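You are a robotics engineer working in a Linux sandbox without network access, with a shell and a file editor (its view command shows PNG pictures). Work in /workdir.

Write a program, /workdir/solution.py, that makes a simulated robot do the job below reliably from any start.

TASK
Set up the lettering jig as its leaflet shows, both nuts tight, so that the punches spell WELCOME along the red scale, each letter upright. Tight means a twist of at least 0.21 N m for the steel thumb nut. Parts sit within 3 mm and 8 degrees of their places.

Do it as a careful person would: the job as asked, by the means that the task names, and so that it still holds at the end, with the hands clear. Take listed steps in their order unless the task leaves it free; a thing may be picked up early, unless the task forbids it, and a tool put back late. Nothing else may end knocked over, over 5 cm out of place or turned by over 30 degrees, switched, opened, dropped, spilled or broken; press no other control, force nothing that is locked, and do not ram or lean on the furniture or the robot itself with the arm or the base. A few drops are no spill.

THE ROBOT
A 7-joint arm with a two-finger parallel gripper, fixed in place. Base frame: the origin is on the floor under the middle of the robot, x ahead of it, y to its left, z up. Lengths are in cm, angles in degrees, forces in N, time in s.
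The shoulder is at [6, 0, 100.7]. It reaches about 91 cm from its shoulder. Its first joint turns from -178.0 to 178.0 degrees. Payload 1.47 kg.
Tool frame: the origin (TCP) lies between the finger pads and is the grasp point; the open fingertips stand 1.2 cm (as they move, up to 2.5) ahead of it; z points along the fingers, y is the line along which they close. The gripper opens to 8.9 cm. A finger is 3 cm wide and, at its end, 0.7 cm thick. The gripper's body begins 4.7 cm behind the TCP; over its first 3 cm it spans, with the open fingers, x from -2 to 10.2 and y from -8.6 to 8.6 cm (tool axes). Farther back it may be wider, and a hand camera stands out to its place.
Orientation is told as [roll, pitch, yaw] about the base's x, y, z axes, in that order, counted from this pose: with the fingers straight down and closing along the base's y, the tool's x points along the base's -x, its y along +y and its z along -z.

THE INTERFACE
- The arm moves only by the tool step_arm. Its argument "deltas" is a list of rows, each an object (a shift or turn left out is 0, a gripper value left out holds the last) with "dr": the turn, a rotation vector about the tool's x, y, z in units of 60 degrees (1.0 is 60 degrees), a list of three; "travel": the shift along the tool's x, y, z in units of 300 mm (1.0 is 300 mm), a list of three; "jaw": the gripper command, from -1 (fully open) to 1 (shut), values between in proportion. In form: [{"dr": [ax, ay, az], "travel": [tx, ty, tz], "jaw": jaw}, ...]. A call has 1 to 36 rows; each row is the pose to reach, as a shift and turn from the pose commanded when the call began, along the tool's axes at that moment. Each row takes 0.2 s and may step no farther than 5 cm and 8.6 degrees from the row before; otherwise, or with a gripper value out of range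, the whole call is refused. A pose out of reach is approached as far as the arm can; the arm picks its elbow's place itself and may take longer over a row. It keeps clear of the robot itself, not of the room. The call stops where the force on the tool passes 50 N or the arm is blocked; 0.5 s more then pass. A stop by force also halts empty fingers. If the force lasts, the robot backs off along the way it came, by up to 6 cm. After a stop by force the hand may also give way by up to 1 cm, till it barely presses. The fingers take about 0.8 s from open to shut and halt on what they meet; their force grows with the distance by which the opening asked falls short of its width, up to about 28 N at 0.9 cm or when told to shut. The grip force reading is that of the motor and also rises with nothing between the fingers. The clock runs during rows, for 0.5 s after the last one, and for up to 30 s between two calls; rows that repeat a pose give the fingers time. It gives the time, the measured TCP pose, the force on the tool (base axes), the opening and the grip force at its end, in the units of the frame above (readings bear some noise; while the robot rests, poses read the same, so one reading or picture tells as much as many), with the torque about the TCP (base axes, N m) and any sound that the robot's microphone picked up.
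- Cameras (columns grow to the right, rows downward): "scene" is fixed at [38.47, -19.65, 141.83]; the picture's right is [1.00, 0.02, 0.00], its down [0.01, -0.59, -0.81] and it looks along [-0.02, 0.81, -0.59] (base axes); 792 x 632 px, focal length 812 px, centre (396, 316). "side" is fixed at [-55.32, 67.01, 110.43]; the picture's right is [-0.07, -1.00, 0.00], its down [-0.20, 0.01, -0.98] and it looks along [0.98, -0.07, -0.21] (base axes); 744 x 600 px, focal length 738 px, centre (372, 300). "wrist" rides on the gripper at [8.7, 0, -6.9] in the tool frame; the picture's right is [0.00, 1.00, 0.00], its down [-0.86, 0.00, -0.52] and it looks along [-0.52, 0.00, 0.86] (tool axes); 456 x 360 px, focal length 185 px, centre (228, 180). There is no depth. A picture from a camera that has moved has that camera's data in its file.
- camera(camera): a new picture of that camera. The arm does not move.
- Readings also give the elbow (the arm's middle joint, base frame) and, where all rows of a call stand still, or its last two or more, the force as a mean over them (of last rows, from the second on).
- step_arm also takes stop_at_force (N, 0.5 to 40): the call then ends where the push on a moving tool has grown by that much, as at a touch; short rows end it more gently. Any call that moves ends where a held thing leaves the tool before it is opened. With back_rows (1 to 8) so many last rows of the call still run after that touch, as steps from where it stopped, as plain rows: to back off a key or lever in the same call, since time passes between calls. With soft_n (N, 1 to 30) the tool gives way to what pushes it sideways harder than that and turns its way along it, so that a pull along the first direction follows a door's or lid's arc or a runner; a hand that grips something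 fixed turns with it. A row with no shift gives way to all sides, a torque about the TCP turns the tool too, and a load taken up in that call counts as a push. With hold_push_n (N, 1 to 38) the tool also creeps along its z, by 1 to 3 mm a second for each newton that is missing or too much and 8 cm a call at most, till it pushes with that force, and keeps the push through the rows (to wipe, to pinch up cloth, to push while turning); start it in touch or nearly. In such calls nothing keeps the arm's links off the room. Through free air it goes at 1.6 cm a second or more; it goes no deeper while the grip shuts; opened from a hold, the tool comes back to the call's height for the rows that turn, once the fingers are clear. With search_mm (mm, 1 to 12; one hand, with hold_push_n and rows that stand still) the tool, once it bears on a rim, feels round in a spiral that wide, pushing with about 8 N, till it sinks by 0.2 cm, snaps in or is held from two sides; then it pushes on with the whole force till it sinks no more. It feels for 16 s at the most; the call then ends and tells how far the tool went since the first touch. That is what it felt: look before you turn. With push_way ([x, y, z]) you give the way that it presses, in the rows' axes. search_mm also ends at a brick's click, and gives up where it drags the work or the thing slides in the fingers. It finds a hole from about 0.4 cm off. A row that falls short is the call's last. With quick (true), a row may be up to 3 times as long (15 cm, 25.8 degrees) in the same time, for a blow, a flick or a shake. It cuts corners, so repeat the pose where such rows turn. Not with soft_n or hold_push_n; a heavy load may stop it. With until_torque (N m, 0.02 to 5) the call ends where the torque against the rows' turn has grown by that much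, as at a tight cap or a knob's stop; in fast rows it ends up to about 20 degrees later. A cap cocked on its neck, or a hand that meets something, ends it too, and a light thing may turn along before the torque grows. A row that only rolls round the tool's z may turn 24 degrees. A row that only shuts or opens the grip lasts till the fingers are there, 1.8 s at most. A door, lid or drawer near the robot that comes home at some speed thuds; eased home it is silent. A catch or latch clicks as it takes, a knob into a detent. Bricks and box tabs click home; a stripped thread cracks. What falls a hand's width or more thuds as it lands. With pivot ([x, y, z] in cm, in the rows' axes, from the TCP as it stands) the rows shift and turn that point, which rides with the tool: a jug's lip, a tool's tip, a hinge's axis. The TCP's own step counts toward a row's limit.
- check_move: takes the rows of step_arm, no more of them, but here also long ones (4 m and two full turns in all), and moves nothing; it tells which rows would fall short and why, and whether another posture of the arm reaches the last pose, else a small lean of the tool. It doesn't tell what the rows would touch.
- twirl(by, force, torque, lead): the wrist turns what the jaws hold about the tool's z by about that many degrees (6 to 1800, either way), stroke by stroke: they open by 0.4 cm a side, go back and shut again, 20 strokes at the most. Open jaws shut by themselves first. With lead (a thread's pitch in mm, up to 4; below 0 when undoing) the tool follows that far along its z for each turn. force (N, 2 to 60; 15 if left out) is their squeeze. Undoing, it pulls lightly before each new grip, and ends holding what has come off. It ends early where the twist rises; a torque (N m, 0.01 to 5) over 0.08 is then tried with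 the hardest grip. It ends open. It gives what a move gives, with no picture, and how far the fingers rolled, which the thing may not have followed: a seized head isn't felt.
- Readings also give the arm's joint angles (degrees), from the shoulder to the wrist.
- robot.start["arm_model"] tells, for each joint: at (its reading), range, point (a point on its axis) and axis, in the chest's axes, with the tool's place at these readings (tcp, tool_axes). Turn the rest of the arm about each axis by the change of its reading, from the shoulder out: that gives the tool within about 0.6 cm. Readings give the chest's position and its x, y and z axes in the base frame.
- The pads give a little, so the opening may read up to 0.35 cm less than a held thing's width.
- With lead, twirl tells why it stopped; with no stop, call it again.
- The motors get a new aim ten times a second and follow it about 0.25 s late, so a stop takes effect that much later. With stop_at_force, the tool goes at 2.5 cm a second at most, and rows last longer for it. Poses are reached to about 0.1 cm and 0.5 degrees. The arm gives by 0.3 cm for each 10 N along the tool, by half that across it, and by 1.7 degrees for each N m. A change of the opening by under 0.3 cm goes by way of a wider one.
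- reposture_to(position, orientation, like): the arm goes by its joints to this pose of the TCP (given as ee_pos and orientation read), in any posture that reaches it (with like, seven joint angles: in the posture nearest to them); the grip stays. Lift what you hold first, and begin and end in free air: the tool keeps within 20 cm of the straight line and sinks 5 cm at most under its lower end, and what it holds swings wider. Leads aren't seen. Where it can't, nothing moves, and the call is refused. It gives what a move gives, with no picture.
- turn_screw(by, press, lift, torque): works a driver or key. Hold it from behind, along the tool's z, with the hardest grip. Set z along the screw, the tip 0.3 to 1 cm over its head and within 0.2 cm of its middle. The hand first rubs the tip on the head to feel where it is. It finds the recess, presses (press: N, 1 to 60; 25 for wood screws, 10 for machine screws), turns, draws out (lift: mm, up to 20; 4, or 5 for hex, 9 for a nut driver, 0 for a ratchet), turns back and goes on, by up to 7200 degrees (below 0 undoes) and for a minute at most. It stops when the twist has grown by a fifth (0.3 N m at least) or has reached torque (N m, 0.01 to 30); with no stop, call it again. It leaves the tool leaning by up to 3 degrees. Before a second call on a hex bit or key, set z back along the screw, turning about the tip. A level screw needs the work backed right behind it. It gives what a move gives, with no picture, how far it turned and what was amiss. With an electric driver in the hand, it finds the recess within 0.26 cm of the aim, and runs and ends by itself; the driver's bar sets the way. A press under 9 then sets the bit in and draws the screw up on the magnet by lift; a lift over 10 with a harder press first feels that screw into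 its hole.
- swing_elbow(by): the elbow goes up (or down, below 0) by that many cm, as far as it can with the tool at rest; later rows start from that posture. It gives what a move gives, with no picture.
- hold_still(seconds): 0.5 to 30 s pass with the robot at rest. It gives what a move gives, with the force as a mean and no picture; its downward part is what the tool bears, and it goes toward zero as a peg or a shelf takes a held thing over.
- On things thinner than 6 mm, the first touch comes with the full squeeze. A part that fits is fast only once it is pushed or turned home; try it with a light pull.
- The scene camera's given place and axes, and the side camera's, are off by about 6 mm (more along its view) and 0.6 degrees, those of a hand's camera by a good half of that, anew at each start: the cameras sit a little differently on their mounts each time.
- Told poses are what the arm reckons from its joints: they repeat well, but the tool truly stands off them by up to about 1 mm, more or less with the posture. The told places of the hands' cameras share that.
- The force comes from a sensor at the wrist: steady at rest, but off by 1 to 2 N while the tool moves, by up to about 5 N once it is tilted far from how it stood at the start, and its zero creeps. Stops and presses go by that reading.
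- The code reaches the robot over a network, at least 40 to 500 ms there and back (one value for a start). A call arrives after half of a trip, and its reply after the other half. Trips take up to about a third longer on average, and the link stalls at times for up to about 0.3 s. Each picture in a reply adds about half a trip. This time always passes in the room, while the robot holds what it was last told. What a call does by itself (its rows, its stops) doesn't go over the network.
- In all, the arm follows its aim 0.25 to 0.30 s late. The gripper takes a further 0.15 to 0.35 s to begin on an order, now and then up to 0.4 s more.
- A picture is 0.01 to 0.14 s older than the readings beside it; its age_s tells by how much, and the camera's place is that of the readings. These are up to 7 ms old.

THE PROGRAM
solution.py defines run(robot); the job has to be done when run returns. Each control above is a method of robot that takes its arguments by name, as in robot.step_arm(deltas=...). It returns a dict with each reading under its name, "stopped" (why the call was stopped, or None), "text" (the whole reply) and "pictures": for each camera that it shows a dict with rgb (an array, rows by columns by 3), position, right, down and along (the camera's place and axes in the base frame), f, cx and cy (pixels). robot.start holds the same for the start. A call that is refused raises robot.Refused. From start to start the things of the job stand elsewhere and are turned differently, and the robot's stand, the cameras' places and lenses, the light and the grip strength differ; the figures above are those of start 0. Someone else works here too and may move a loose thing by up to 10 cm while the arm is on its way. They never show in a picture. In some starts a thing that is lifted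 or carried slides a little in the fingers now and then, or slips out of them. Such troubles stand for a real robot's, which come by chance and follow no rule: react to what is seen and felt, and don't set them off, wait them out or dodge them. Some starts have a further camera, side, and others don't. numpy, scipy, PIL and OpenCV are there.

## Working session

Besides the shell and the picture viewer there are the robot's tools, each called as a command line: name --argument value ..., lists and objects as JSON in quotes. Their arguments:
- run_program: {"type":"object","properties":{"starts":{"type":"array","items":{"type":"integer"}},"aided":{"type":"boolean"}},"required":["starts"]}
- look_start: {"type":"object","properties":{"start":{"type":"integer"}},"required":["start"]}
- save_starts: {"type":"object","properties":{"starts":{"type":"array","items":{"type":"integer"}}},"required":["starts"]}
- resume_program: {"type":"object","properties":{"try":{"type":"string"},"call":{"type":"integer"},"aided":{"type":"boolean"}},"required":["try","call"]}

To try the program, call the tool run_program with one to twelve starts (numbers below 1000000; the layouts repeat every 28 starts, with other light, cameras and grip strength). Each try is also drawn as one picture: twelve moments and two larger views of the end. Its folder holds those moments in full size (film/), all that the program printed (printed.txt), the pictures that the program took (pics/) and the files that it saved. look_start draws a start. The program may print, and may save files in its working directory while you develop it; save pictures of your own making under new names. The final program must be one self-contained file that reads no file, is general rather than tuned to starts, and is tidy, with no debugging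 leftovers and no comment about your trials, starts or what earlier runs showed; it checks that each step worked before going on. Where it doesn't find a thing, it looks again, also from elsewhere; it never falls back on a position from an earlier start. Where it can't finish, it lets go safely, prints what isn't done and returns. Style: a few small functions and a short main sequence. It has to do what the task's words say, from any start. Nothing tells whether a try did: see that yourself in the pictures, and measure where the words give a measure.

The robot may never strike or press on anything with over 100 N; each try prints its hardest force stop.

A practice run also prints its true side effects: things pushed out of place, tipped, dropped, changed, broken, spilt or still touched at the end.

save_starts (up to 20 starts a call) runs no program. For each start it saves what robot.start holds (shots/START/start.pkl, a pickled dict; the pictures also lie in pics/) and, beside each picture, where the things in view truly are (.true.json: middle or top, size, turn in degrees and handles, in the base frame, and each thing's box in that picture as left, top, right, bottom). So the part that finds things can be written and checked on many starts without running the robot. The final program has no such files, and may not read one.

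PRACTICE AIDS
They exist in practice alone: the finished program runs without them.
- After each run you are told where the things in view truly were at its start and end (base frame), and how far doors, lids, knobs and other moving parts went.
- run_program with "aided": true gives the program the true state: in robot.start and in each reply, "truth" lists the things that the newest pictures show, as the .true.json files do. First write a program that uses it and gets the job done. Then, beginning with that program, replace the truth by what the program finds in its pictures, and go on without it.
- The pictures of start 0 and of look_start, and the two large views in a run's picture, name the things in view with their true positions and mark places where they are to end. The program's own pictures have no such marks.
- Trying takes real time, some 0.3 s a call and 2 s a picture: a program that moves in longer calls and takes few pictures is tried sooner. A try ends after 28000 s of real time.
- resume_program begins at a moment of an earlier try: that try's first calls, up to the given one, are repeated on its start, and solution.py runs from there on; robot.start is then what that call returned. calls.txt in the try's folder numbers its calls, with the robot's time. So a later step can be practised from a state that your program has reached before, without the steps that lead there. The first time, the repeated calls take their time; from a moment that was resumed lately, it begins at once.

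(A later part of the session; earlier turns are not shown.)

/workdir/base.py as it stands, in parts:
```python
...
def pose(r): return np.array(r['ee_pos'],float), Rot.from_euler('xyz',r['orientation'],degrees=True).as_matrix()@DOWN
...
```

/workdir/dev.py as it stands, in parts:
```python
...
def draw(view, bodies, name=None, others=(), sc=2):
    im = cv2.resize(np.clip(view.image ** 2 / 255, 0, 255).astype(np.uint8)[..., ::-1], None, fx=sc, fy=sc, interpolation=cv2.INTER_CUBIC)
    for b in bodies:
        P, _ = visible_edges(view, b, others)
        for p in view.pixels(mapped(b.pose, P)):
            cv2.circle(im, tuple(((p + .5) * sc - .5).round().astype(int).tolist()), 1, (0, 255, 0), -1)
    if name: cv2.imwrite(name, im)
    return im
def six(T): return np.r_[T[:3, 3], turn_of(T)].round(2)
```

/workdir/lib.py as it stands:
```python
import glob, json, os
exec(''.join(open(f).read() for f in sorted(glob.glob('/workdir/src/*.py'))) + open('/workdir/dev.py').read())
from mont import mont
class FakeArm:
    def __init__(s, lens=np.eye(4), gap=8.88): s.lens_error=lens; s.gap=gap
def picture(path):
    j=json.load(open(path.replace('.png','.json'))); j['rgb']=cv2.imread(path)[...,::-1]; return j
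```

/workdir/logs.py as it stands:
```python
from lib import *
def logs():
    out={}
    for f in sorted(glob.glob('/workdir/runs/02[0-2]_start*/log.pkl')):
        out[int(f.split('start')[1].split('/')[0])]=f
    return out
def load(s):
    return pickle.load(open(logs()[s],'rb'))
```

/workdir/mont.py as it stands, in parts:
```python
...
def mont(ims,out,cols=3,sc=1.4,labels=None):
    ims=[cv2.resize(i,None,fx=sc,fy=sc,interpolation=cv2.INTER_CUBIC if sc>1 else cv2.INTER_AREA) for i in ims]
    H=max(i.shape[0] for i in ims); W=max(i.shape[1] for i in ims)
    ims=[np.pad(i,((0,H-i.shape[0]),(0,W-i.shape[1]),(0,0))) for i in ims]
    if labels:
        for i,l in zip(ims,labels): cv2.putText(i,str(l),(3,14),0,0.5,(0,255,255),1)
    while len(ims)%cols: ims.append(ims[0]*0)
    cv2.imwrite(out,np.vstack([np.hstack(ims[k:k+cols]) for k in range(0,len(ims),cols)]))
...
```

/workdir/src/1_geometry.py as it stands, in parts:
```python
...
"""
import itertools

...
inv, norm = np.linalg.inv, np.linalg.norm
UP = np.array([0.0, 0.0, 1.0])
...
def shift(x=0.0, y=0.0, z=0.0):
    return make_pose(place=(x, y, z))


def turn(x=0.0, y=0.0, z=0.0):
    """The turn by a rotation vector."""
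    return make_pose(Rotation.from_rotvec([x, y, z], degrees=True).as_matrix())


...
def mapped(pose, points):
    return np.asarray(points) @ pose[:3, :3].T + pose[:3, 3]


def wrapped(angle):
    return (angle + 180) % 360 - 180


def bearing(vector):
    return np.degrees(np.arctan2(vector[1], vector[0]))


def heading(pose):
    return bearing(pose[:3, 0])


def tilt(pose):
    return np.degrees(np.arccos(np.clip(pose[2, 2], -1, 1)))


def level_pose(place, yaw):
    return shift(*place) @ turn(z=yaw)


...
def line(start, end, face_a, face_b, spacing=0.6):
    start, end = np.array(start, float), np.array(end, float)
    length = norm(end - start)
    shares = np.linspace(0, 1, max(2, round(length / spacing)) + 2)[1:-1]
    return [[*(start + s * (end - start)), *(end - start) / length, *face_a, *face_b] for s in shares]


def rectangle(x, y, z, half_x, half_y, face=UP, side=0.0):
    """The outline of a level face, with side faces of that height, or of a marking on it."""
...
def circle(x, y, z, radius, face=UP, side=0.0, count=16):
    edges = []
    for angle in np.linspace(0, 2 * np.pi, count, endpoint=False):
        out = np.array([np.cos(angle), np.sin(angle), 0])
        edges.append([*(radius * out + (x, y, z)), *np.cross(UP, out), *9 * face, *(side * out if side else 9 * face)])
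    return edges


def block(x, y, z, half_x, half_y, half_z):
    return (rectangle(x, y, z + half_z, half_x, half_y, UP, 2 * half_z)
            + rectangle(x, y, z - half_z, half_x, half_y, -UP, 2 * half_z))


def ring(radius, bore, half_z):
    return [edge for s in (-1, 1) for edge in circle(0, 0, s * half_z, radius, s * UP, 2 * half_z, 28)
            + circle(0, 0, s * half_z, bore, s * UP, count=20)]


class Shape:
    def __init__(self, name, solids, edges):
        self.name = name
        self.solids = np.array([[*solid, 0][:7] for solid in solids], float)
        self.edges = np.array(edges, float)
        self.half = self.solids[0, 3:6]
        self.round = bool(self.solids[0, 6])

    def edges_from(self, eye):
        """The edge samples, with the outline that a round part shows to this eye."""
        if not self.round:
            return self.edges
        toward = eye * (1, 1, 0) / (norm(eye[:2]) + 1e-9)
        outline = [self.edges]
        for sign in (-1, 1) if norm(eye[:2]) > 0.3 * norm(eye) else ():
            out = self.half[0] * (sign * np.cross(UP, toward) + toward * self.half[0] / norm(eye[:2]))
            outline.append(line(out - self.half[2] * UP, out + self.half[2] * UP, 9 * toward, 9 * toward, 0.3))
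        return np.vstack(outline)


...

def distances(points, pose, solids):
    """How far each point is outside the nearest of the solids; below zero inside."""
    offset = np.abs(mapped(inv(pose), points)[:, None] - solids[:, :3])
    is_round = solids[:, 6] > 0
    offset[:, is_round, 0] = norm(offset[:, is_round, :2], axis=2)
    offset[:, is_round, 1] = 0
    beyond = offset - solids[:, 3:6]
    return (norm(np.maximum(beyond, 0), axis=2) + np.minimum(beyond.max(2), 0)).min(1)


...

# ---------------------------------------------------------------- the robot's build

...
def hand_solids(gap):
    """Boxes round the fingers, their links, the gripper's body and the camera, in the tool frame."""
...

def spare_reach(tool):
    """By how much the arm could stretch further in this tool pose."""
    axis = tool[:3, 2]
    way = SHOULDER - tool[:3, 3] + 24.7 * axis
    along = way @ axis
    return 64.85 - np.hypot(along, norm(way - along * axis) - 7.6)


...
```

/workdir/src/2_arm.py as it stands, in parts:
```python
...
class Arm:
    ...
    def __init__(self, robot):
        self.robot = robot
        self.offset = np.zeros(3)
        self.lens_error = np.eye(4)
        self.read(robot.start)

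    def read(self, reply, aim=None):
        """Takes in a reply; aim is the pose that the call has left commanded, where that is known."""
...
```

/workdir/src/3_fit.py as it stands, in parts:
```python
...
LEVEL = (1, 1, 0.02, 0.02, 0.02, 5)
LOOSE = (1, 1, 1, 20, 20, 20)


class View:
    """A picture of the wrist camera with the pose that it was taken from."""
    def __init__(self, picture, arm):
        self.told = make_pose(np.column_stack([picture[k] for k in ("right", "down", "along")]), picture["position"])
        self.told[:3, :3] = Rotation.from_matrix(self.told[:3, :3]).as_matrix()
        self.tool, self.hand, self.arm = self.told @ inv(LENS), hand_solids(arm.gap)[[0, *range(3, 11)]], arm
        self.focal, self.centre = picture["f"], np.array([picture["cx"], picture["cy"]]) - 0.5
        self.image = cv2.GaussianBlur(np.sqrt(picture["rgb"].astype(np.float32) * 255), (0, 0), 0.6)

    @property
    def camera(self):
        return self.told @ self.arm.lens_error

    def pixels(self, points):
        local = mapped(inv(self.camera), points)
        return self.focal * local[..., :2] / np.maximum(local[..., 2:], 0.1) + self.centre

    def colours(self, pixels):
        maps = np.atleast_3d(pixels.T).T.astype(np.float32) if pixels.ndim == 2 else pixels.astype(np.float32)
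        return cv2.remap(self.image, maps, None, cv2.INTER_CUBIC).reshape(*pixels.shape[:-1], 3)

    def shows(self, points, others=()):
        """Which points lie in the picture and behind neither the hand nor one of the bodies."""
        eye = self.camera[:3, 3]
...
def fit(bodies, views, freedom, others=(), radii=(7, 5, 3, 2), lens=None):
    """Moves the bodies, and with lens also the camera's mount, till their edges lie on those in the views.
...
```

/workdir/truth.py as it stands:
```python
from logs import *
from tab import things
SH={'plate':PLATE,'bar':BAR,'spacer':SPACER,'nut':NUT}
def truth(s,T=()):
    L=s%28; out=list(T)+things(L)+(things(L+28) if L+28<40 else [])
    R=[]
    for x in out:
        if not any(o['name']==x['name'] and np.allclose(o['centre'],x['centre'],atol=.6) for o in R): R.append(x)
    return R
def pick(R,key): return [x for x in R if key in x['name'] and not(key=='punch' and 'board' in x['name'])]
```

View /workdir/pics/v.png

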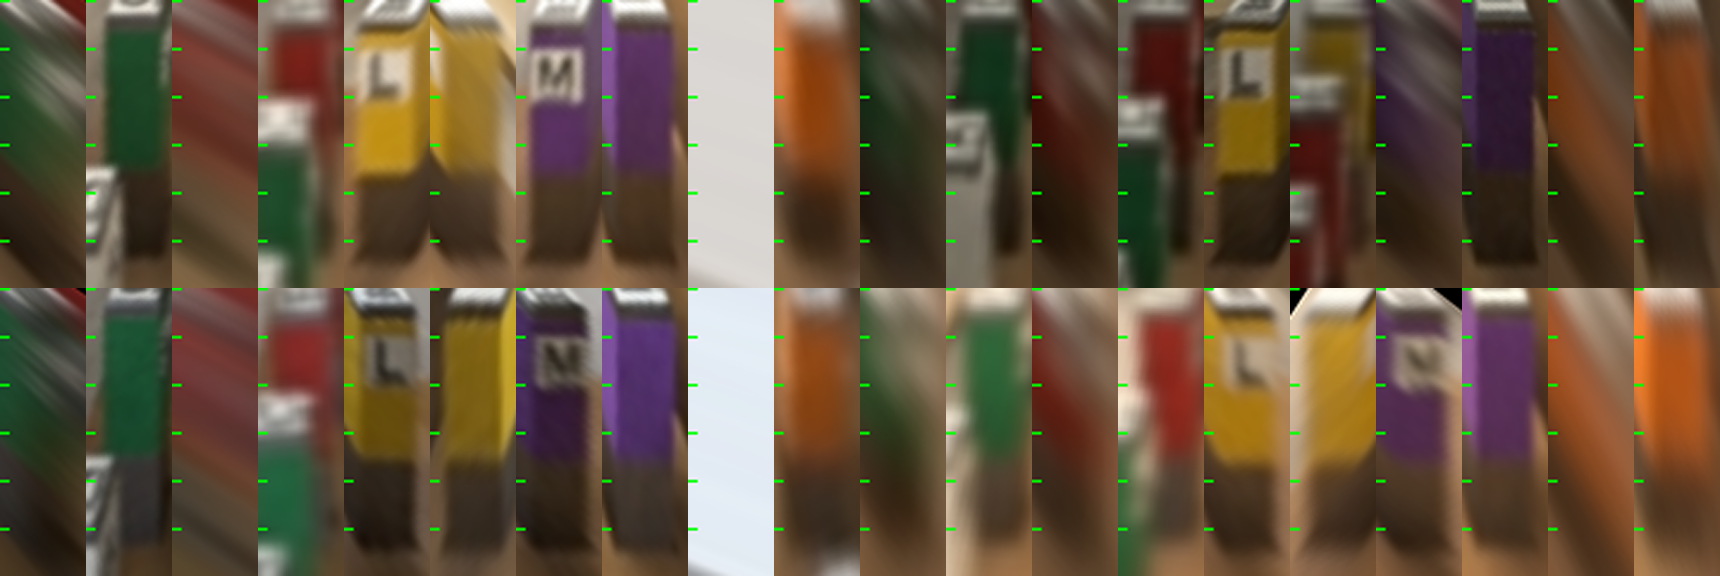

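```bash
cd /workdir; python3 - <<'EOF'
import re
s=open('src/1_geometry.py').read()
a=s.index('class Shape:'); b=s.index('def distances')
new='''def wireframe(solids, spacing):
    """Points along the edges of the solids."""
    points = []
    for *middle, half_x, half_y, half_z, is_round in solids:
        axes = [np.linspace(-h, h, int(2 * h / spacing) + 2) for h in (half_x, half_y, half_z)]
        grid = np.stack(np.meshgrid(*axes), axis=-1).reshape(-1, 3)
        grid = grid[(np.abs(grid) == (half_x, half_y, half_z)).sum(1) >= 2]
        if is_round:
            grid[:, :2] *= half_x / norm(grid[:, :2], axis=1, keepdims=True)
        points.append(grid + middle)
    return np.vstack(points)


def coloured(hue, strength, tolerance=14):
    """A cue: how much each pixel of a view has this hue."""
    return lambda view: (np.exp(-(wrapped(view.hue - hue) / tolerance) ** 2)
                         * np.minimum(view.strength / strength, 1) ** 2)


def blackness(view):
    return np.clip(4 - 5 * view.brightness, 0, 1) * np.exp(-(view.strength / 0.12) ** 2)


def bores(view):
    """A cue: small dark spots on bright, grey ground."""
    disc = cv2.getStructuringElement(cv2.MORPH_ELLIPSE, (15, 15))
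    ground = cv2.morphologyEx(view.brightness, cv2.MORPH_CLOSE, disc)
    return (np.clip(3 * (1 - view.brightness / ground), 0, 1) * np.clip(8 * ground - 4.4, 0, 1)
            * np.exp(-(cv2.blur(view.strength, (11, 11)) / 0.16) ** 2))


class Shape:
    """A kind of thing. Its mark is a patch (middle and half sizes) that stands out in its cue, at one of
    the heights over the bench; its stances are the ways in which it may lie."""

    def __init__(self, name, solids, edges=(), cue=None, mark=None, heights=(), stances=(np.eye(4),)):
        self.name, self.cue, self.mark, self.heights, self.stances = name, cue, mark, heights, stances
        self.solids = np.array([[*solid, 0][:7] for solid in solids], float)
        self.edges, self.points = np.array(edges, float), wireframe(self.solids, 0.6)
        self.half, self.round = self.solids[0, 3:6], bool(self.solids[0, 6])

    def edges_from(self, eye):
        """The edge samples, with the outline that a round part shows to this eye."""
        if not self.round:
            return self.edges
        toward = eye * (1, 1, 0) / (norm(eye[:2]) + 1e-9)
        outline = [self.edges]
        for sign in (-1, 1) if norm(eye[:2]) > 0.3 * norm(eye) else ():
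            out = self.half[0] * (sign * np.cross(UP, toward) + toward * self.half[0] / norm(eye[:2]))
            outline.append(line(out - self.half[2] * UP, out + self.half[2] * UP, 9 * toward, 9 * toward, 0.3))
        return np.vstack(outline)


class Body:
    """A thing in the room; its origin is the middle of its first solid."""

    def __init__(self, shape, pose):
        self.shape, self.pose = shape, pose

    @property
    def place(self):
        return self.pose[:3, 3]


def punch_shape(letter, hue, strength):
    edges = block(0, 0, 0, 0.6, 0.6, 3.6)
    for side in range(4):
        x, y = mapped(turn(z=90 * side), 0.6 * np.eye(3)[:2])
        edges += line(x + y - 3.6 * UP, x + y + 3.6 * UP, 2 * x, 2 * y, 0.35)
        edges += line(x - y + 0.4 * UP, x + y + 0.4 * UP, 9 * x, 9 * x, 0.2)
    return Shape(f"punch {letter}", [(0, 0, 0, 0.6, 0.6, 3.6)], edges, coloured(hue, strength),
                 (0, 0, 1.9, 1.4, 0.5), (0.7, 1.6, 2.6, 5.5, 6.3),
                 [turn(y=90), turn(y=-90), turn(z=0), turn(z=30), turn(z=60)])


STUDS = (-9.4, 9.4)
STUD_TOP = 5.72
SLOTS = 2.0 * np.arange(-3, 4)
RACK_SLOTS = 4.4 * np.arange(-4, 5)
RACK_LINE = 7.0
EITHER_WAY = [turn(z=0), turn(z=180)]
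ANY_TILT = ([turn(z=0)] + [turn(z=way) @ turn(x=35) for way in range(0, 360, 60)]
            + [turn(z=way) @ turn(x=90) for way in range(0, 180, 45)])

ANVIL = Shape("anvil", [(0, 0, 0, 11.3, 3.95, 0.9)] + [(x, 0, 3.35, 0.4, 0.4, 2.45, 1) for x in STUDS],
              block(0, 0, 0, 11.29, 3.94, 0.9) + rectangle(0, -3.12, 0.9, 7.22, 0.79),
              coloured(6, 0.3, 20), (0, -3.12, 0.9, 7.2, 0.75), (1.8,), EITHER_WAY)
BOARD = Shape("punch board",
              [(0, 0, 0, 21, 9.5, 0.4), (0, RACK_LINE, 1.5, 19.5, 1.8, 1.1)]
              + [(x, -3.4, 0.9, 0.4, 5.5, 0.5) for x in (-14, -2)]
              + [(x, 0, 0.9, 0.3, 0.3, 0.5, 1) for x in (13.5, 18.5)],
              block(0, 0, 0, 21, 9.5, 0.4) + rectangle(0, RACK_LINE, 2.6, 19.5, 1.8, UP, 2.2),
              coloured(56, 0.2, 25), (0, 0, 0.4, 21, 9.5), (0.8,), EITHER_WAY)
PLATE = Shape("door plate", [(0, 0, 0, 10.8, 1.8, 0.15)],
              block(0, 0, 0, 10.8, 1.8, 0.15) + [e for x in STUDS for e in circle(x, 0, 0.15, 0.46)],
              coloured(76, 0.3), (0, 0, 0.15, 10.8, 1.8), (0.3, 1.2, 2.1, 3.5), [turn(x=x) for x in (0, -15, 15)])
BAR = Shape("guide bar", [(0, 0, 0, 10.8, 1.6, 0.8)],
            block(0, 0, 0, 10.8, 1.6, 0.8) + [e for x in SLOTS for e in rectangle(x, 0, 0.8, 0.63, 0.63)]
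            + [e for x in STUDS for e in rectangle(x, 0, 0.8, 0.455, 0.455)],
            coloured(213, 0.15, 25), (0, 0, 0, 10.8, 1.6), (0.8, 1.7, 2.6, 4), [turn(x=x) for x in (0, -20, 20)])
SPACER = Shape("spacer", [(0, 0, 0, 1.1, 1.1, 0.7, 1)], ring(1.1, 0.44, 0.7),
               blackness, (0, 0, 0, 1.0, 1.0), (0.8, 1.6, 2.6, 3.7), ANY_TILT)
NUT = Shape("thumb nut", [(0, 0, 0, 1.35, 1.35, 0.6, 1)], ring(1.31, 0.4, 0.6),
            bores, (0, 0, 0.6, 0.3, 0.3), (1.2, 1.6, 2.0, 3.0, 4.2), ANY_TILT)
PUNCHES = {letter: punch_shape(letter, *band) for letter, band in
           dict(C=(138, 0.3), E=(14, 0.4), L=(80, 0.55), M=(-53, 0.3), O=(58, 0.5), W=(-110, 0.3)).items()}
SPARE_PUNCH = punch_shape("left in the rack", 0, 1)


'''
s=s[:a]+new+s[b:]
open('src/1_geometry.py','w').write(s)
s=open('src/3_fit.py').read()
s=s.replace('''(0, 0), 0.6)
''','''(0, 0), 0.6)
        chroma = -np.diff(np.log(self.image + 1))
        arm.casts.append(np.median(chroma, axis=(0, 1)))
        chroma += WARM_GREY - np.median(arm.casts, axis=0)
        self.hue, self.strength = bearing(chroma.transpose(2, 0, 1)), norm(chroma, axis=2)
        self.brightness = self.image.mean(2) / np.percentile(self.image.mean(2), 80)
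        self.cue = functools.cache(lambda shape: shape.cue(self).astype(np.float32))
''')
s=s.replace("LOOSE = (1, 1, 1, 20, 20, 20)\n","LOOSE = (1, 1, 1, 20, 20, 20)\nWARM_GREY = (0.03, 0.06)\n")
s=s.replace('''    def colours(self, pixels):
        maps = np.atleast_3d(pixels.T).T.astype(np.float32) if pixels.ndim == 2 else pixels.astype(np.float32)
        return cv2.remap(self.image, maps, None, cv2.INTER_CUBIC).reshape(*pixels.shape[:-1], 3)
''','''    def colours(self, pixels):
        return cv2.remap(self.image, pixels.astype(np.float32), None, cv2.INTER_CUBIC)

    def cue_at(self, shape, grid):
        return cv2.remap(self.cue(shape), self.pixels(grid).astype(np.float32), None, cv2.INTER_LINEAR)
''')
open('src/3_fit.py','w').write(s)
s=open('src/1_geometry.py').read().replace('import itertools','import functools\nimport itertools'); open('src/1_geometry.py','w').write(s)
s=open('src/2_arm.py').read().replace("        self.lens_error = np.eye(4)\n","        self.lens_error, self.casts = np.eye(4), []\n"); open('src/2_arm.py','w').write(s)
s=open('lib.py').read().replace("s.gap=gap","s.gap=gap; s.casts=[]"); open('lib.py','w').write(s)
EOF
cat > src/4_find.py <<'EOF'


# ---------------------------------------------------------------- finding things

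def level_grid(half_x, half_y, step):
    xs, ys = (step * np.arange(-round(h / step), round(h / step) + 1) for h in (half_x, half_y))
    return np.stack([*np.meshgrid(xs, ys), np.zeros((len(ys), len(xs)))], axis=-1)


def stencil(half_x, half_y, yaw, step):
    """A filter that weighs a turned patch against the rim round it."""
    rim = np.clip(0.4 * half_y, 0.7, 2)
    reach = np.hypot(half_x, half_y) + rim
    outside = (np.abs(mapped(turn(z=-yaw), level_grid(reach, reach, step))[..., :2]) - (half_x, half_y)).max(2)
    patch, border = outside <= 0, (outside > 0.3 * rim) & (outside <= rim)
    return patch / patch.sum() - border / border.sum()


def mean_cue(shape, views, grid, others):
    """What the views that show a grid of points say of the shape's cue there."""
    total, count, coarse = 0, 0.3, grid[2::5, 2::5]
    for view in views:
        seen = view.shows(coarse.reshape(-1, 3), others).reshape(coarse.shape[:2])
        seen = cv2.resize(seen.astype(np.float32), grid.shape[1::-1])
        total, count = total + seen * view.cue_at(shape, grid), count + seen
    return total / count


def proposals(shape, views, area, others, count):
    """The likeliest level poses of the shape's mark; the area is a pose on the bench and two half sizes."""
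    frame, *half = area
    step = np.clip(shape.mark[4] / 3, 0.15, 0.6)
    peaks = []
    for height in shape.heights:
        grid = mapped(frame @ shift(z=height), level_grid(*half, step))
        plan = mean_cue(shape, views, grid, others)
        for yaw in [0] if shape.round else range(0, 180, 5 if shape.mark[3] > 3 else 20):
            response = cv2.filter2D(plan, -1, stencil(*shape.mark[3:], yaw, step))
            best = (response > max(0.08, 0.2 * response.max())) & (response == cv2.dilate(response, np.ones((9, 9))))
            peaks += [(score, yaw, place) for score, place in zip(response[best], grid[best])]
    poses = []
    for _, yaw, place in sorted(peaks, key=lambda peak: -peak[0]):
        if len(poses) < count and all(norm(place - pose[:3, 3]) > 2 for pose in poses):
            poses.append(level_pose(place, heading(frame) + yaw))
    return poses


def tint(body, views, others):
    """How well the body's mark shows its cue."""
    x, y, z, half_x, half_y = body.shape.mark
    patch = level_grid(1, 1, 0.25) * 0.6 * (half_x, half_y, 0)
    patch = mapped(body.pose @ shift(x, y, z), patch[..., ::-1] if body.shape.half[2] > 3 else patch)
    others = [other for other in others if other is not body]
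    values = np.concatenate([view.cue_at(body.shape, patch).ravel()[view.shows(patch.reshape(-1, 3), others)]
                             for view in views])
    return values.sum() / max(len(values), 40)


def rating(body, views, freedom, others, radii=(7, 5, 3, 2)):
    """Fits the body, and tells how well the views bear out its edges and its colour."""
    return fit([body], views, freedom, others, radii)[0] * min(1, 2 * tint(body, views, others))


def best_stance(shape, mark, views, freedom, others):
    """The body, with its rating, that explains a mark at this pose best."""
    views = sorted(views, key=lambda v: norm(v.camera[:3, 3] - mark[:3, 3]) + 99 * (not v.shows(mark[None, :3, 3])[0]))
    bodies = [Body(shape, mark @ stance @ inv(shift(*shape.mark[:3]))) for stance in shape.stances]
    return max(((rating(body, views[:4], freedom, others), body) for body in bodies), key=lambda pair: pair[0])


def find(shape, views, area, others=(), freedom=LOOSE, count=4):
    """The things of this shape in the area that aren't among the others: ratings and bodies, the best first."""
    found = []
    for score, body in sorted((best_stance(shape, mark, views, freedom, others)
                               for mark in proposals(shape, views, area, others, count)), key=lambda pair: -pair[0]):
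        known = [other for _, other in found] + list(others)
        if all(distances(body.place[None], other.pose, other.shape.solids[:1])[0] > 0.1 for other in known):
            found.append((score, body))
    return found
EOF
cat > t6.py <<'EOF'
from truth import *
import sys
D=pickle.load(open('ref.pkl','rb'))
for s in ([int(x) for x in sys.argv[1:]] or logs()):
    log,T=load(s); R=truth(s,T); L,A,B,P=D[s]; arm=FakeArm(); V=[View(p,arm) for t,p,g_ in log]
    t0=time.time(); area=(level_pose((50,30,74),0),60,60); o=''
    for sh,W in ((ANVIL,A),(BOARD,B)):
        F=find(sh,V[:2],area,(),(1,1,1,.02,.02,5),2); d=six(inv(W)@F[0][1].pose)
        o+=' %s %.2f/%.2f %.1f %.1f'%(sh.name[:3],F[0][0],F[1][0] if F[1:] else 0,norm(d[:3]),d[5])
    arm.lens_error=L; known=[Body(ANVIL,A),Body(BOARD,B)]+[Body(SPARE_PUNCH,B@shift(u,7,4)) for u in RACK_SLOTS]
    area=(B@shift(-10,2,-.4),45,22)
    for key,n in (('plate',1),('bar',1),('spacer',2),('nut',2)):
        F=find(SH[key],V[2:],area,known,LOOSE,2 if n==1 else 8); o+=' |'+key[:3]
        for k,(r,b) in enumerate(F[:n+1]):
            x=min(pick(R,key),key=lambda x:norm(b.place-x['centre'])); e=norm(b.place-x['centre'])
            o+=' %.2f(%s)'%(r,'%.1f t%d/%d'%(e,tilt(b.pose),x['tilt']) if e<1.5 else ('X' if k<n else '')+'%d,%d'%tuple(mapped(inv(B),b.place)[:2]))
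        known+=[b for r,b in F[:n]]
    print(s,o,'%.0fs'%(time.time()-t0))
EOF
python3 t6.py
```

```text
0  anv 0.74/0.00 0.7 0.2 pun 0.77/0.00 0.6 -0.2 |pla 0.72(0.2 t2/0) |bar 0.80(0.1 t2/0) |spa 0.89(0.1 t4/0) 0.80(0.1 t39/32) 0.56(-8,23) |nut 0.67(0.2 t11/0) 0.60(X12,-10) 0.54(0.7 t50/0) 8s
9  anv 0.82/0.00 0.5 0.3 pun 0.53/0.00 9.6 0.1 |pla 0.92(0.2 t3/0) |bar 0.95(0.2 t0/0) |spa 0.99(0.1 t1/0) 0.97(0.1 t2/0) 0.65(-13,-16) |nut 0.80(0.2 t4/0) 0.78(0.3 t3/0) 0.59(-55,9) 8s
29  anv 0.68/0.40 0.6 0.2 pun 0.92/0.00 1.0 0.2 |pla 0.76(0.1 t2/0) 0.20(-5,-6) |bar 0.77(0.1 t2/0) |spa 0.83(0.2 t0/0) 0.67(X-15,-14) 0.65(0.2 t37/35) |nut 0.65(0.1 t10/0) 0.59(X-50,18) 0.51(-54,13) 8s
32  anv 0.74/0.00 0.4 -0.4 pun 0.93/0.55 0.6 -0.7 |pla 0.93(0.1 t3/0) 0.23(-5,-6) |bar 0.95(0.1 t1/0) 0.35(-9,0) |spa 1.00(0.1 t1/0) 0.97(0.0 t3/0) 0.54(10,-19) |nut 0.61(X-51,13) 0.55(X11,-9) 0.53(-54,13) 8s
34  anv 0.92/0.00 0.3 0.2 pun 0.72/0.00 0.5 178.5 |pla 0.97(0.2 t4/0) 0.34(-6,-6) |bar 0.98(0.1 t0/0) 0.54(-6,0) |spa 0.98(X4,23) 0.93(0.2 t37/33) 0.93(0.1 t2/0) |nut 0.89(0.2 t1/0) 0.75(0.2 t3/0) 0.63(-50,10) 8s
35  anv 0.90/0.00 0.1 0.2 pun 0.73/0.00 0.2 -0.1 |pla 0.88(0.2 t2/0) 0.27(-5,-6) |bar 0.98(0.1 t16/17) 0.29(-14,-10) |spa 1.00(0.1 t1/0) 0.96(0.1 t1/0) 0.77(5,21) |nut 0.83(0.3 t10/0) 0.78(0.2 t4/0) 0.51(-52,12) 8s
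38  anv 0.62/0.60 0.5 -0.3 pun 0.73/0.54 0.8 -0.7 |pla 0.84(0.3 t3/0) |bar 0.92(0.2 t2/0) 0.49(-4,0) |spa 0.77(0.2 t8/0) 0.74(0.3 t2/0) 0.51(-27,18) |nut 0.77(0.2 t12/13) 0.73(0.2 t8/0) 0.56(-52,19) 7s
41  anv 0.75/0.00 0.6 -0.1 pun 0.90/0.00 0.5 179.7 |pla 0.79(0.3 t2/0) 0.32(-5,-7) |bar 0.92(0.2 t0/0) |spa 0.97(0.2 t1/0) 0.89(X-5,24) 0.76(-38,-20) |nut 0.85(0.3 t2/0) 0.82(X14,10) 0.80(0.3 t9/0) 8s
30  anv 0.89/0.46 0.8 -0.1 pun 0.81/0.00 0.4 -0.1 |pla 0.96(0.2 t3/0) |bar 0.99(0.1 t5/5) 0.25(-5,0) |spa 0.99(0.1 t0/0) 0.98(0.1 t3/0) 0.76(3,19) |nut 0.85(0.2 t6/0) 0.79(0.2 t7/0) 0.62(-7,21) 8s
31  anv 0.75/0.00 0.3 0.2 pun 0.64/0.35 0.6 -0.0 |pla 0.71(0.3 t0/0) |bar 0.75(0.2 t18/17) 0.43(-13,-10) |spa 0.83(X2,24) 0.72(0.1 t3/0) 0.70(0.2 t1/0) |nut 0.55(0.4 t5/0) 0.45(X-54,11) 0.45(-37,12) 8s
33  anv 0.76/0.00 0.8 0.6 pun 0.84/0.00 1.3 -0.2 |pla 0.85(0.2 t1/0) |bar 0.89(0.1 t0/0) 0.32(1.4 t14/0) |spa 0.98(0.1 t2/0) 0.95(0.1 t3/0) 0.52(-23,18) |nut 0.75(0.2 t12/13) 0.72(0.2 t6/6) 0.56(-51,13) 8s
36  anv 0.75/0.00 1.0 0.4 pun 0.97/0.00 1.0 0.1 |pla 0.96(0.2 t3/0) 0.69(1.4 t6/0) |bar 0.98(0.1 t1/0) 0.35(-9,0) |spa 0.96(0.2 t2/0) 0.94(0.1 t2/0) 0.60(14,-12) |nut 0.84(0.1 t28/32) 0.82(0.3 t2/0) 0.66(-52,13) 8s
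39  anv 0.78/0.00 0.6 0.2 pun 0.88/0.00 0.5 -0.1 |pla 0.81(0.2 t3/0) |bar 0.87(0.2 t1/0) 0.23(-7,0) |spa 0.83(0.1 t0/0) 0.78(0.1 t4/0) 0.67(-8,23) |nut 0.79(0.2 t1/0) 0.64(0.2 t8/0) 0.51(-37,14) 9s
40  anv 0.79/0.35 1.9 0.3 pun 0.94/0.43 0.8 0.1 |pla 0.85(0.3 t3/0) 0.48(1.5 t6/0) |bar 0.98(0.2 t1/0) 0.33(-10,0) |spa 0.87(0.1 t2/0) 0.85(X-7,23) 0.83(0.1 t4/0) |nut 0.87(0.2 t2/0) 0.71(0.3 t3/0) 0.62(14,14) 8s
42  anv 0.85/0.00 0.5 0.4 pun 0.85/0.00 0.3 -0.1 |pla 0.92(0.2 t3/0) 0.32(-7,-4) |bar 0.97(0.1 t0/0) 0.41(-9,0) |spa 0.94(0.2 t25/27) 0.91(0.2 t2/0) 0.53(-23,18) |nut 0.82(0.2 t3/0) 0.79(0.2 t1/0) 0.58(-54,13) 8s
43  anv 0.82/0.00 0.9 -0.1 pun 0.93/0.00 0.9 -0.2 |pla 0.85(0.2 t3/0) |bar 0.96(0.2 t21/21) 0.53(1.2 t20/21) |spa 0.98(0.2 t1/0) 0.96(X-7,24) 0.77(0.2 t6/0) |nut 0.81(0.2 t6/0) 0.75(0.2 t2/0) 0.59(-50,19) 8s
44  anv 0.94/0.00 0.4 0.1 pun 0.93/0.00 0.3 -0.3 |pla 0.95(0.2 t4/0) |bar 0.96(0.2 t0/0) 0.40(-7,0) |spa 0.95(0.2 t2/0) 0.94(0.2 t1/0) 0.65(-13,-15) |nut 0.79(0.3 t4/0) 0.59(X-53,13) 0.47(15,14) 8s
45  anv 0.81/0.00 1.0 0.1 pun 0.92/0.00 1.0 -0.1 |pla 0.94(0.2 t3/0) |bar 0.98(0.1 t0/0) 0.39(-9,0) |spa 0.97(0.2 t1/0) 0.77(0.1 t10/0) 0.54(15,-7) |nut 0.87(0.3 t3/6) 0.83(0.2 t6/0) 0.63(-54,13) 8s
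```

```bash
cd /workdir; cat > t7.py <<'EOF'
from truth import *
D=pickle.load(open('ref.pkl','rb'))
ims=[];lab=[]
for s,uv in ((41,(14.8,10.3)),(29,(17.6,-10)),(32,(12.8,-10.2)),(44,(-4.8,12.4)),(31,(17.5,-9.2)),(0,(-7.1,-12.9)),(0,(11.7,-10.3))):
    log,T=load(s); L,A,B,P=D[s]; arm=FakeArm(L); V=[View(p,arm) for t,p,g_ in log]
    p=mapped(B,(*uv,.8)); vs=sorted([v for v in V if v.shows(p[None])[0]],key=lambda v:norm(v.camera[:3,3]-p))[:3]
    for k in range(3):
        v=vs[min(k,len(vs)-1)]; c=v.pixels(p)
        for im in (v.image[...,::-1]**2/255, np.dstack([v.cue(SPACER),v.cue(NUT),v.strength*4])*255):
            ims.append(cv2.getRectSubPix(im.clip(0,255).astype(np.uint8),(50,50),tuple(c))); lab.append('%d d%d'%(s,norm(v.camera[:3,3]-p)))
mont(ims,'pics/v.png',12,3,lab)
EOF
python3 t7.py
```

```text
(no output)
```

View /workdir/pics/v.png

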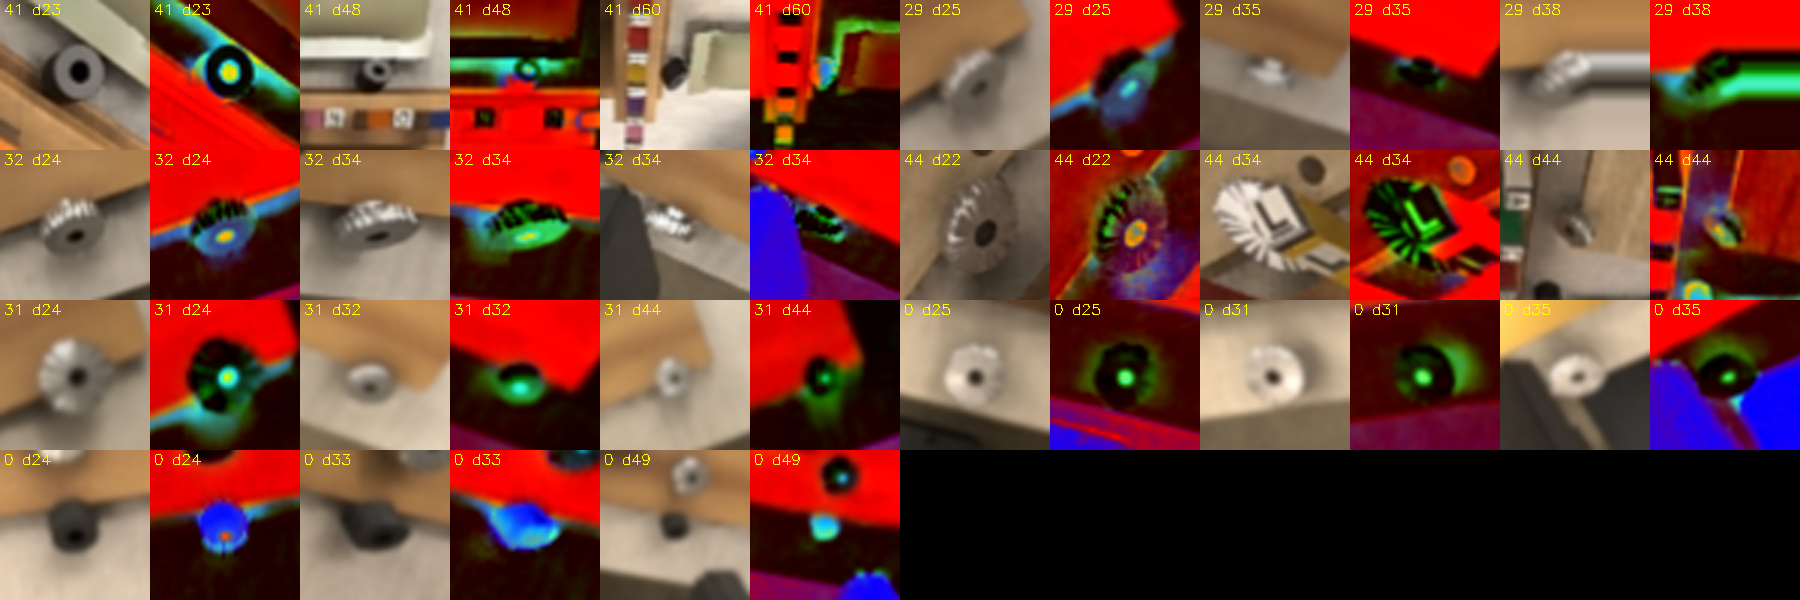

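```bash
cd /workdir; python3 - <<'EOF'
s=open('src/1_geometry.py').read()
a=s.index('def wireframe'); b=s.index('def coloured')
s=s[:a]+'''def surface(solids):
    """Points on the faces of the solids."""
    points = []
    for *middle, half_x, half_y, half_z, is_round in solids:
        half = np.array([half_x, half_y, half_z])
        axes = [np.linspace(-h, h, int(2 * h / max(0.6, half.min() / 2)) + 2) for h in half]
        grid = np.stack(np.meshgrid(*axes), axis=-1).reshape(-1, 3)
        grid = grid[(np.abs(grid) == half).any(1)]
        if is_round:
            grid[:, :2] /= np.maximum(norm(grid[:, :2], axis=1, keepdims=True) / half_x, 1)
        points.append(grid + middle)
    return np.vstack(points)


'''+s[b:]
s=s.replace('''        self.edges, self.points = np.array(edges, float), wireframe(self.solids, 0.6)
''','''        self.edges, self.points = np.array(edges, float), surface(self.solids)
''')
a=s.index('def distances'); b=s.index('# ---------------------------------------------------------------- the robot')
s=s[:a]+'''def crossing(points, way, pose, solids, margin=0.0):
    """Where lines through the points enter and leave the solids, taken as boxes; in multiples of their way."""
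    start = mapped(inv(pose), points).T[:, None] - solids.T[:3, :, None]
    way = np.atleast_2d(way @ pose[:3, :3]).T[:, None] + 1e-9
    middle, spread = -start / way, (solids.T[3:6, :, None] + margin) / np.abs(way)
    return (middle - spread).max(0), (middle + spread).min(0)


def hidden(points, eye, pose, solids, margin=0.0):
    """Which points lie behind one of the solids."""
    enter, leave = crossing(points, eye - points, pose, solids, margin)
    return ((enter < leave) & (enter < 1) & (leave > 0.25 / norm(eye - points, axis=1))).any(0)


def inside(point, body, margin):
    enter, leave = crossing(point[None], UP, body.pose, body.shape.solids, margin)
    return ((enter < 0) & (leave > 0)).any()


def sinkage(points, bodies, margin=0.0, way=UP):
    """How far each point has to go that way to be beyond all the bodies, grown by the margin."""
    depths = np.full(len(points), -99.0)
    for body in bodies:
        enter, leave = crossing(points, way, body.pose, body.shape.solids, margin)
        depths = np.maximum(depths, np.where(enter < leave, leave, -99).max(0))
    return depths


'''+s[b:]
s=s.replace('''SPARE_PUNCH = punch_shape("left in the rack", 0, 1)
''','''SPARE_PUNCH = punch_shape("left in the rack", 0, 1)
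BENCH = Shape("bench", [(0, 0, -20, 150, 150, 20)])
LEDGE = Shape("leaflet's foot", [(-0.5, 13.5, 0.6, 21.5, 6.4, 0.6)])
LEAFLET = Shape("leaflet", [(-0.5, 3, 15, 21.5, 3, 16)])
LEAFLET_SEAT = shift(0, 9.5, 0) @ turn(x=-26.8)
''')
s=s.replace('''def spare_reach''','''@functools.cache
def hand_points(gap):
    return surface(hand_solids(gap))


def spare_reach''')
s=s.replace("(0, -3.12, 0.9, 7.2, 0.75), (1.8,), EITHER_WAY)","(0, -3.12, 0.9, 7.2, 0.75), range(-6, 11, 2), EITHER_WAY)")
open('src/1_geometry.py','w').write(s)
s=open('src/4_find.py').read()
s=s.replace("if all(distances(body.place[None], other.pose, other.shape.solids[:1])[0] > 0.1 for other in known):","if not any(inside(body.place, other, 0.2) for other in known):")
open('src/4_find.py','w').write(s)
EOF
cat > t8.py <<'EOF'
from truth import *
D=pickle.load(open('ref.pkl','rb'))
ims=[]
for s in (31,33):
    log,T=load(s); L,A,B,P=D[s]; arm=FakeArm(L); V=[View(p,arm) for t,p,g_ in log]
    for v in (V[1],V[3],V[2]):
        im=draw(v,[Body(ANVIL,A)],sc=1)
        F=A@shift(z=-.9)
        for pts,c in ((mapped(F,[(x,7.1,1.2) for x in np.arange(-22,21.1,1)]),(0,0,255)),(mapped(F@LEAFLET_SEAT,[(x,0,z) for x in(-22,21) for z in range(0,32)]+[(x,0,1) for x in range(-22,21)]),(255,0,0))):
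            for p in v.pixels(pts): cv2.circle(im,tuple(p.round().astype(int).tolist()),1,c,-1)
        ims.append(im[:270])
mont(ims,'pics/v.png',3,1.3)
print(len(hand_points(4.)))
bodies=[Body(ANVIL,A),Body(BOARD,B)]+[Body(SPARE_PUNCH,B@shift(u,7,4)) for u in RACK_SLOTS]*2
t0=time.time()
for k in range(20): sinkage(hand_points(4.)+(30,30,80),bodies)
print((time.time()-t0)/20)
import pickle
for i in range(0,40,3): st=pickle.load(open(f'shots/{i}/start.pkl','rb')); print(st['ee_pos'],st['orientation'],end=' ')
EOF
python3 t8.py
```

```text
1940
0.007132840156555176
[16.22, 49.51, 104.47] [0.0, 0.0, -0.1] [45.86, -6.36, 98.15] [0.0, 0.0, 0.1] [44.25, 22.8, 102.15] [0.0, 0.0, 0.1] [37.74, -28.99, 101.32] [0.0, 0.0, 0.0] [25.85, 39.97, 99.88] [0.0, 0.0, 0.1] [21.8, 39.14, 104.5] [0.0, 0.0, 0.0] [44.85, 29.06, 101.72] [0.0, -0.1, 0.2] [31.71, 30.37, 103.5] [0.0, 0.0, 0.1] [9.97, 39.1, 98.35] [0.0, 0.1, 0.0] [37.36, 11.83, 106.77] [0.0, -0.1, 0.0] [43.1, 21.54, 102.83] [0.0, 0.0, 0.0] [40.1, 14.06, 99.4] [0.0, 0.0, 0.0] [39.57, 23.99, 105.65] [0.0, 0.0, 0.0] [41.54, 30.54, 104.13] [0.0, 0.0, 0.1] 
```

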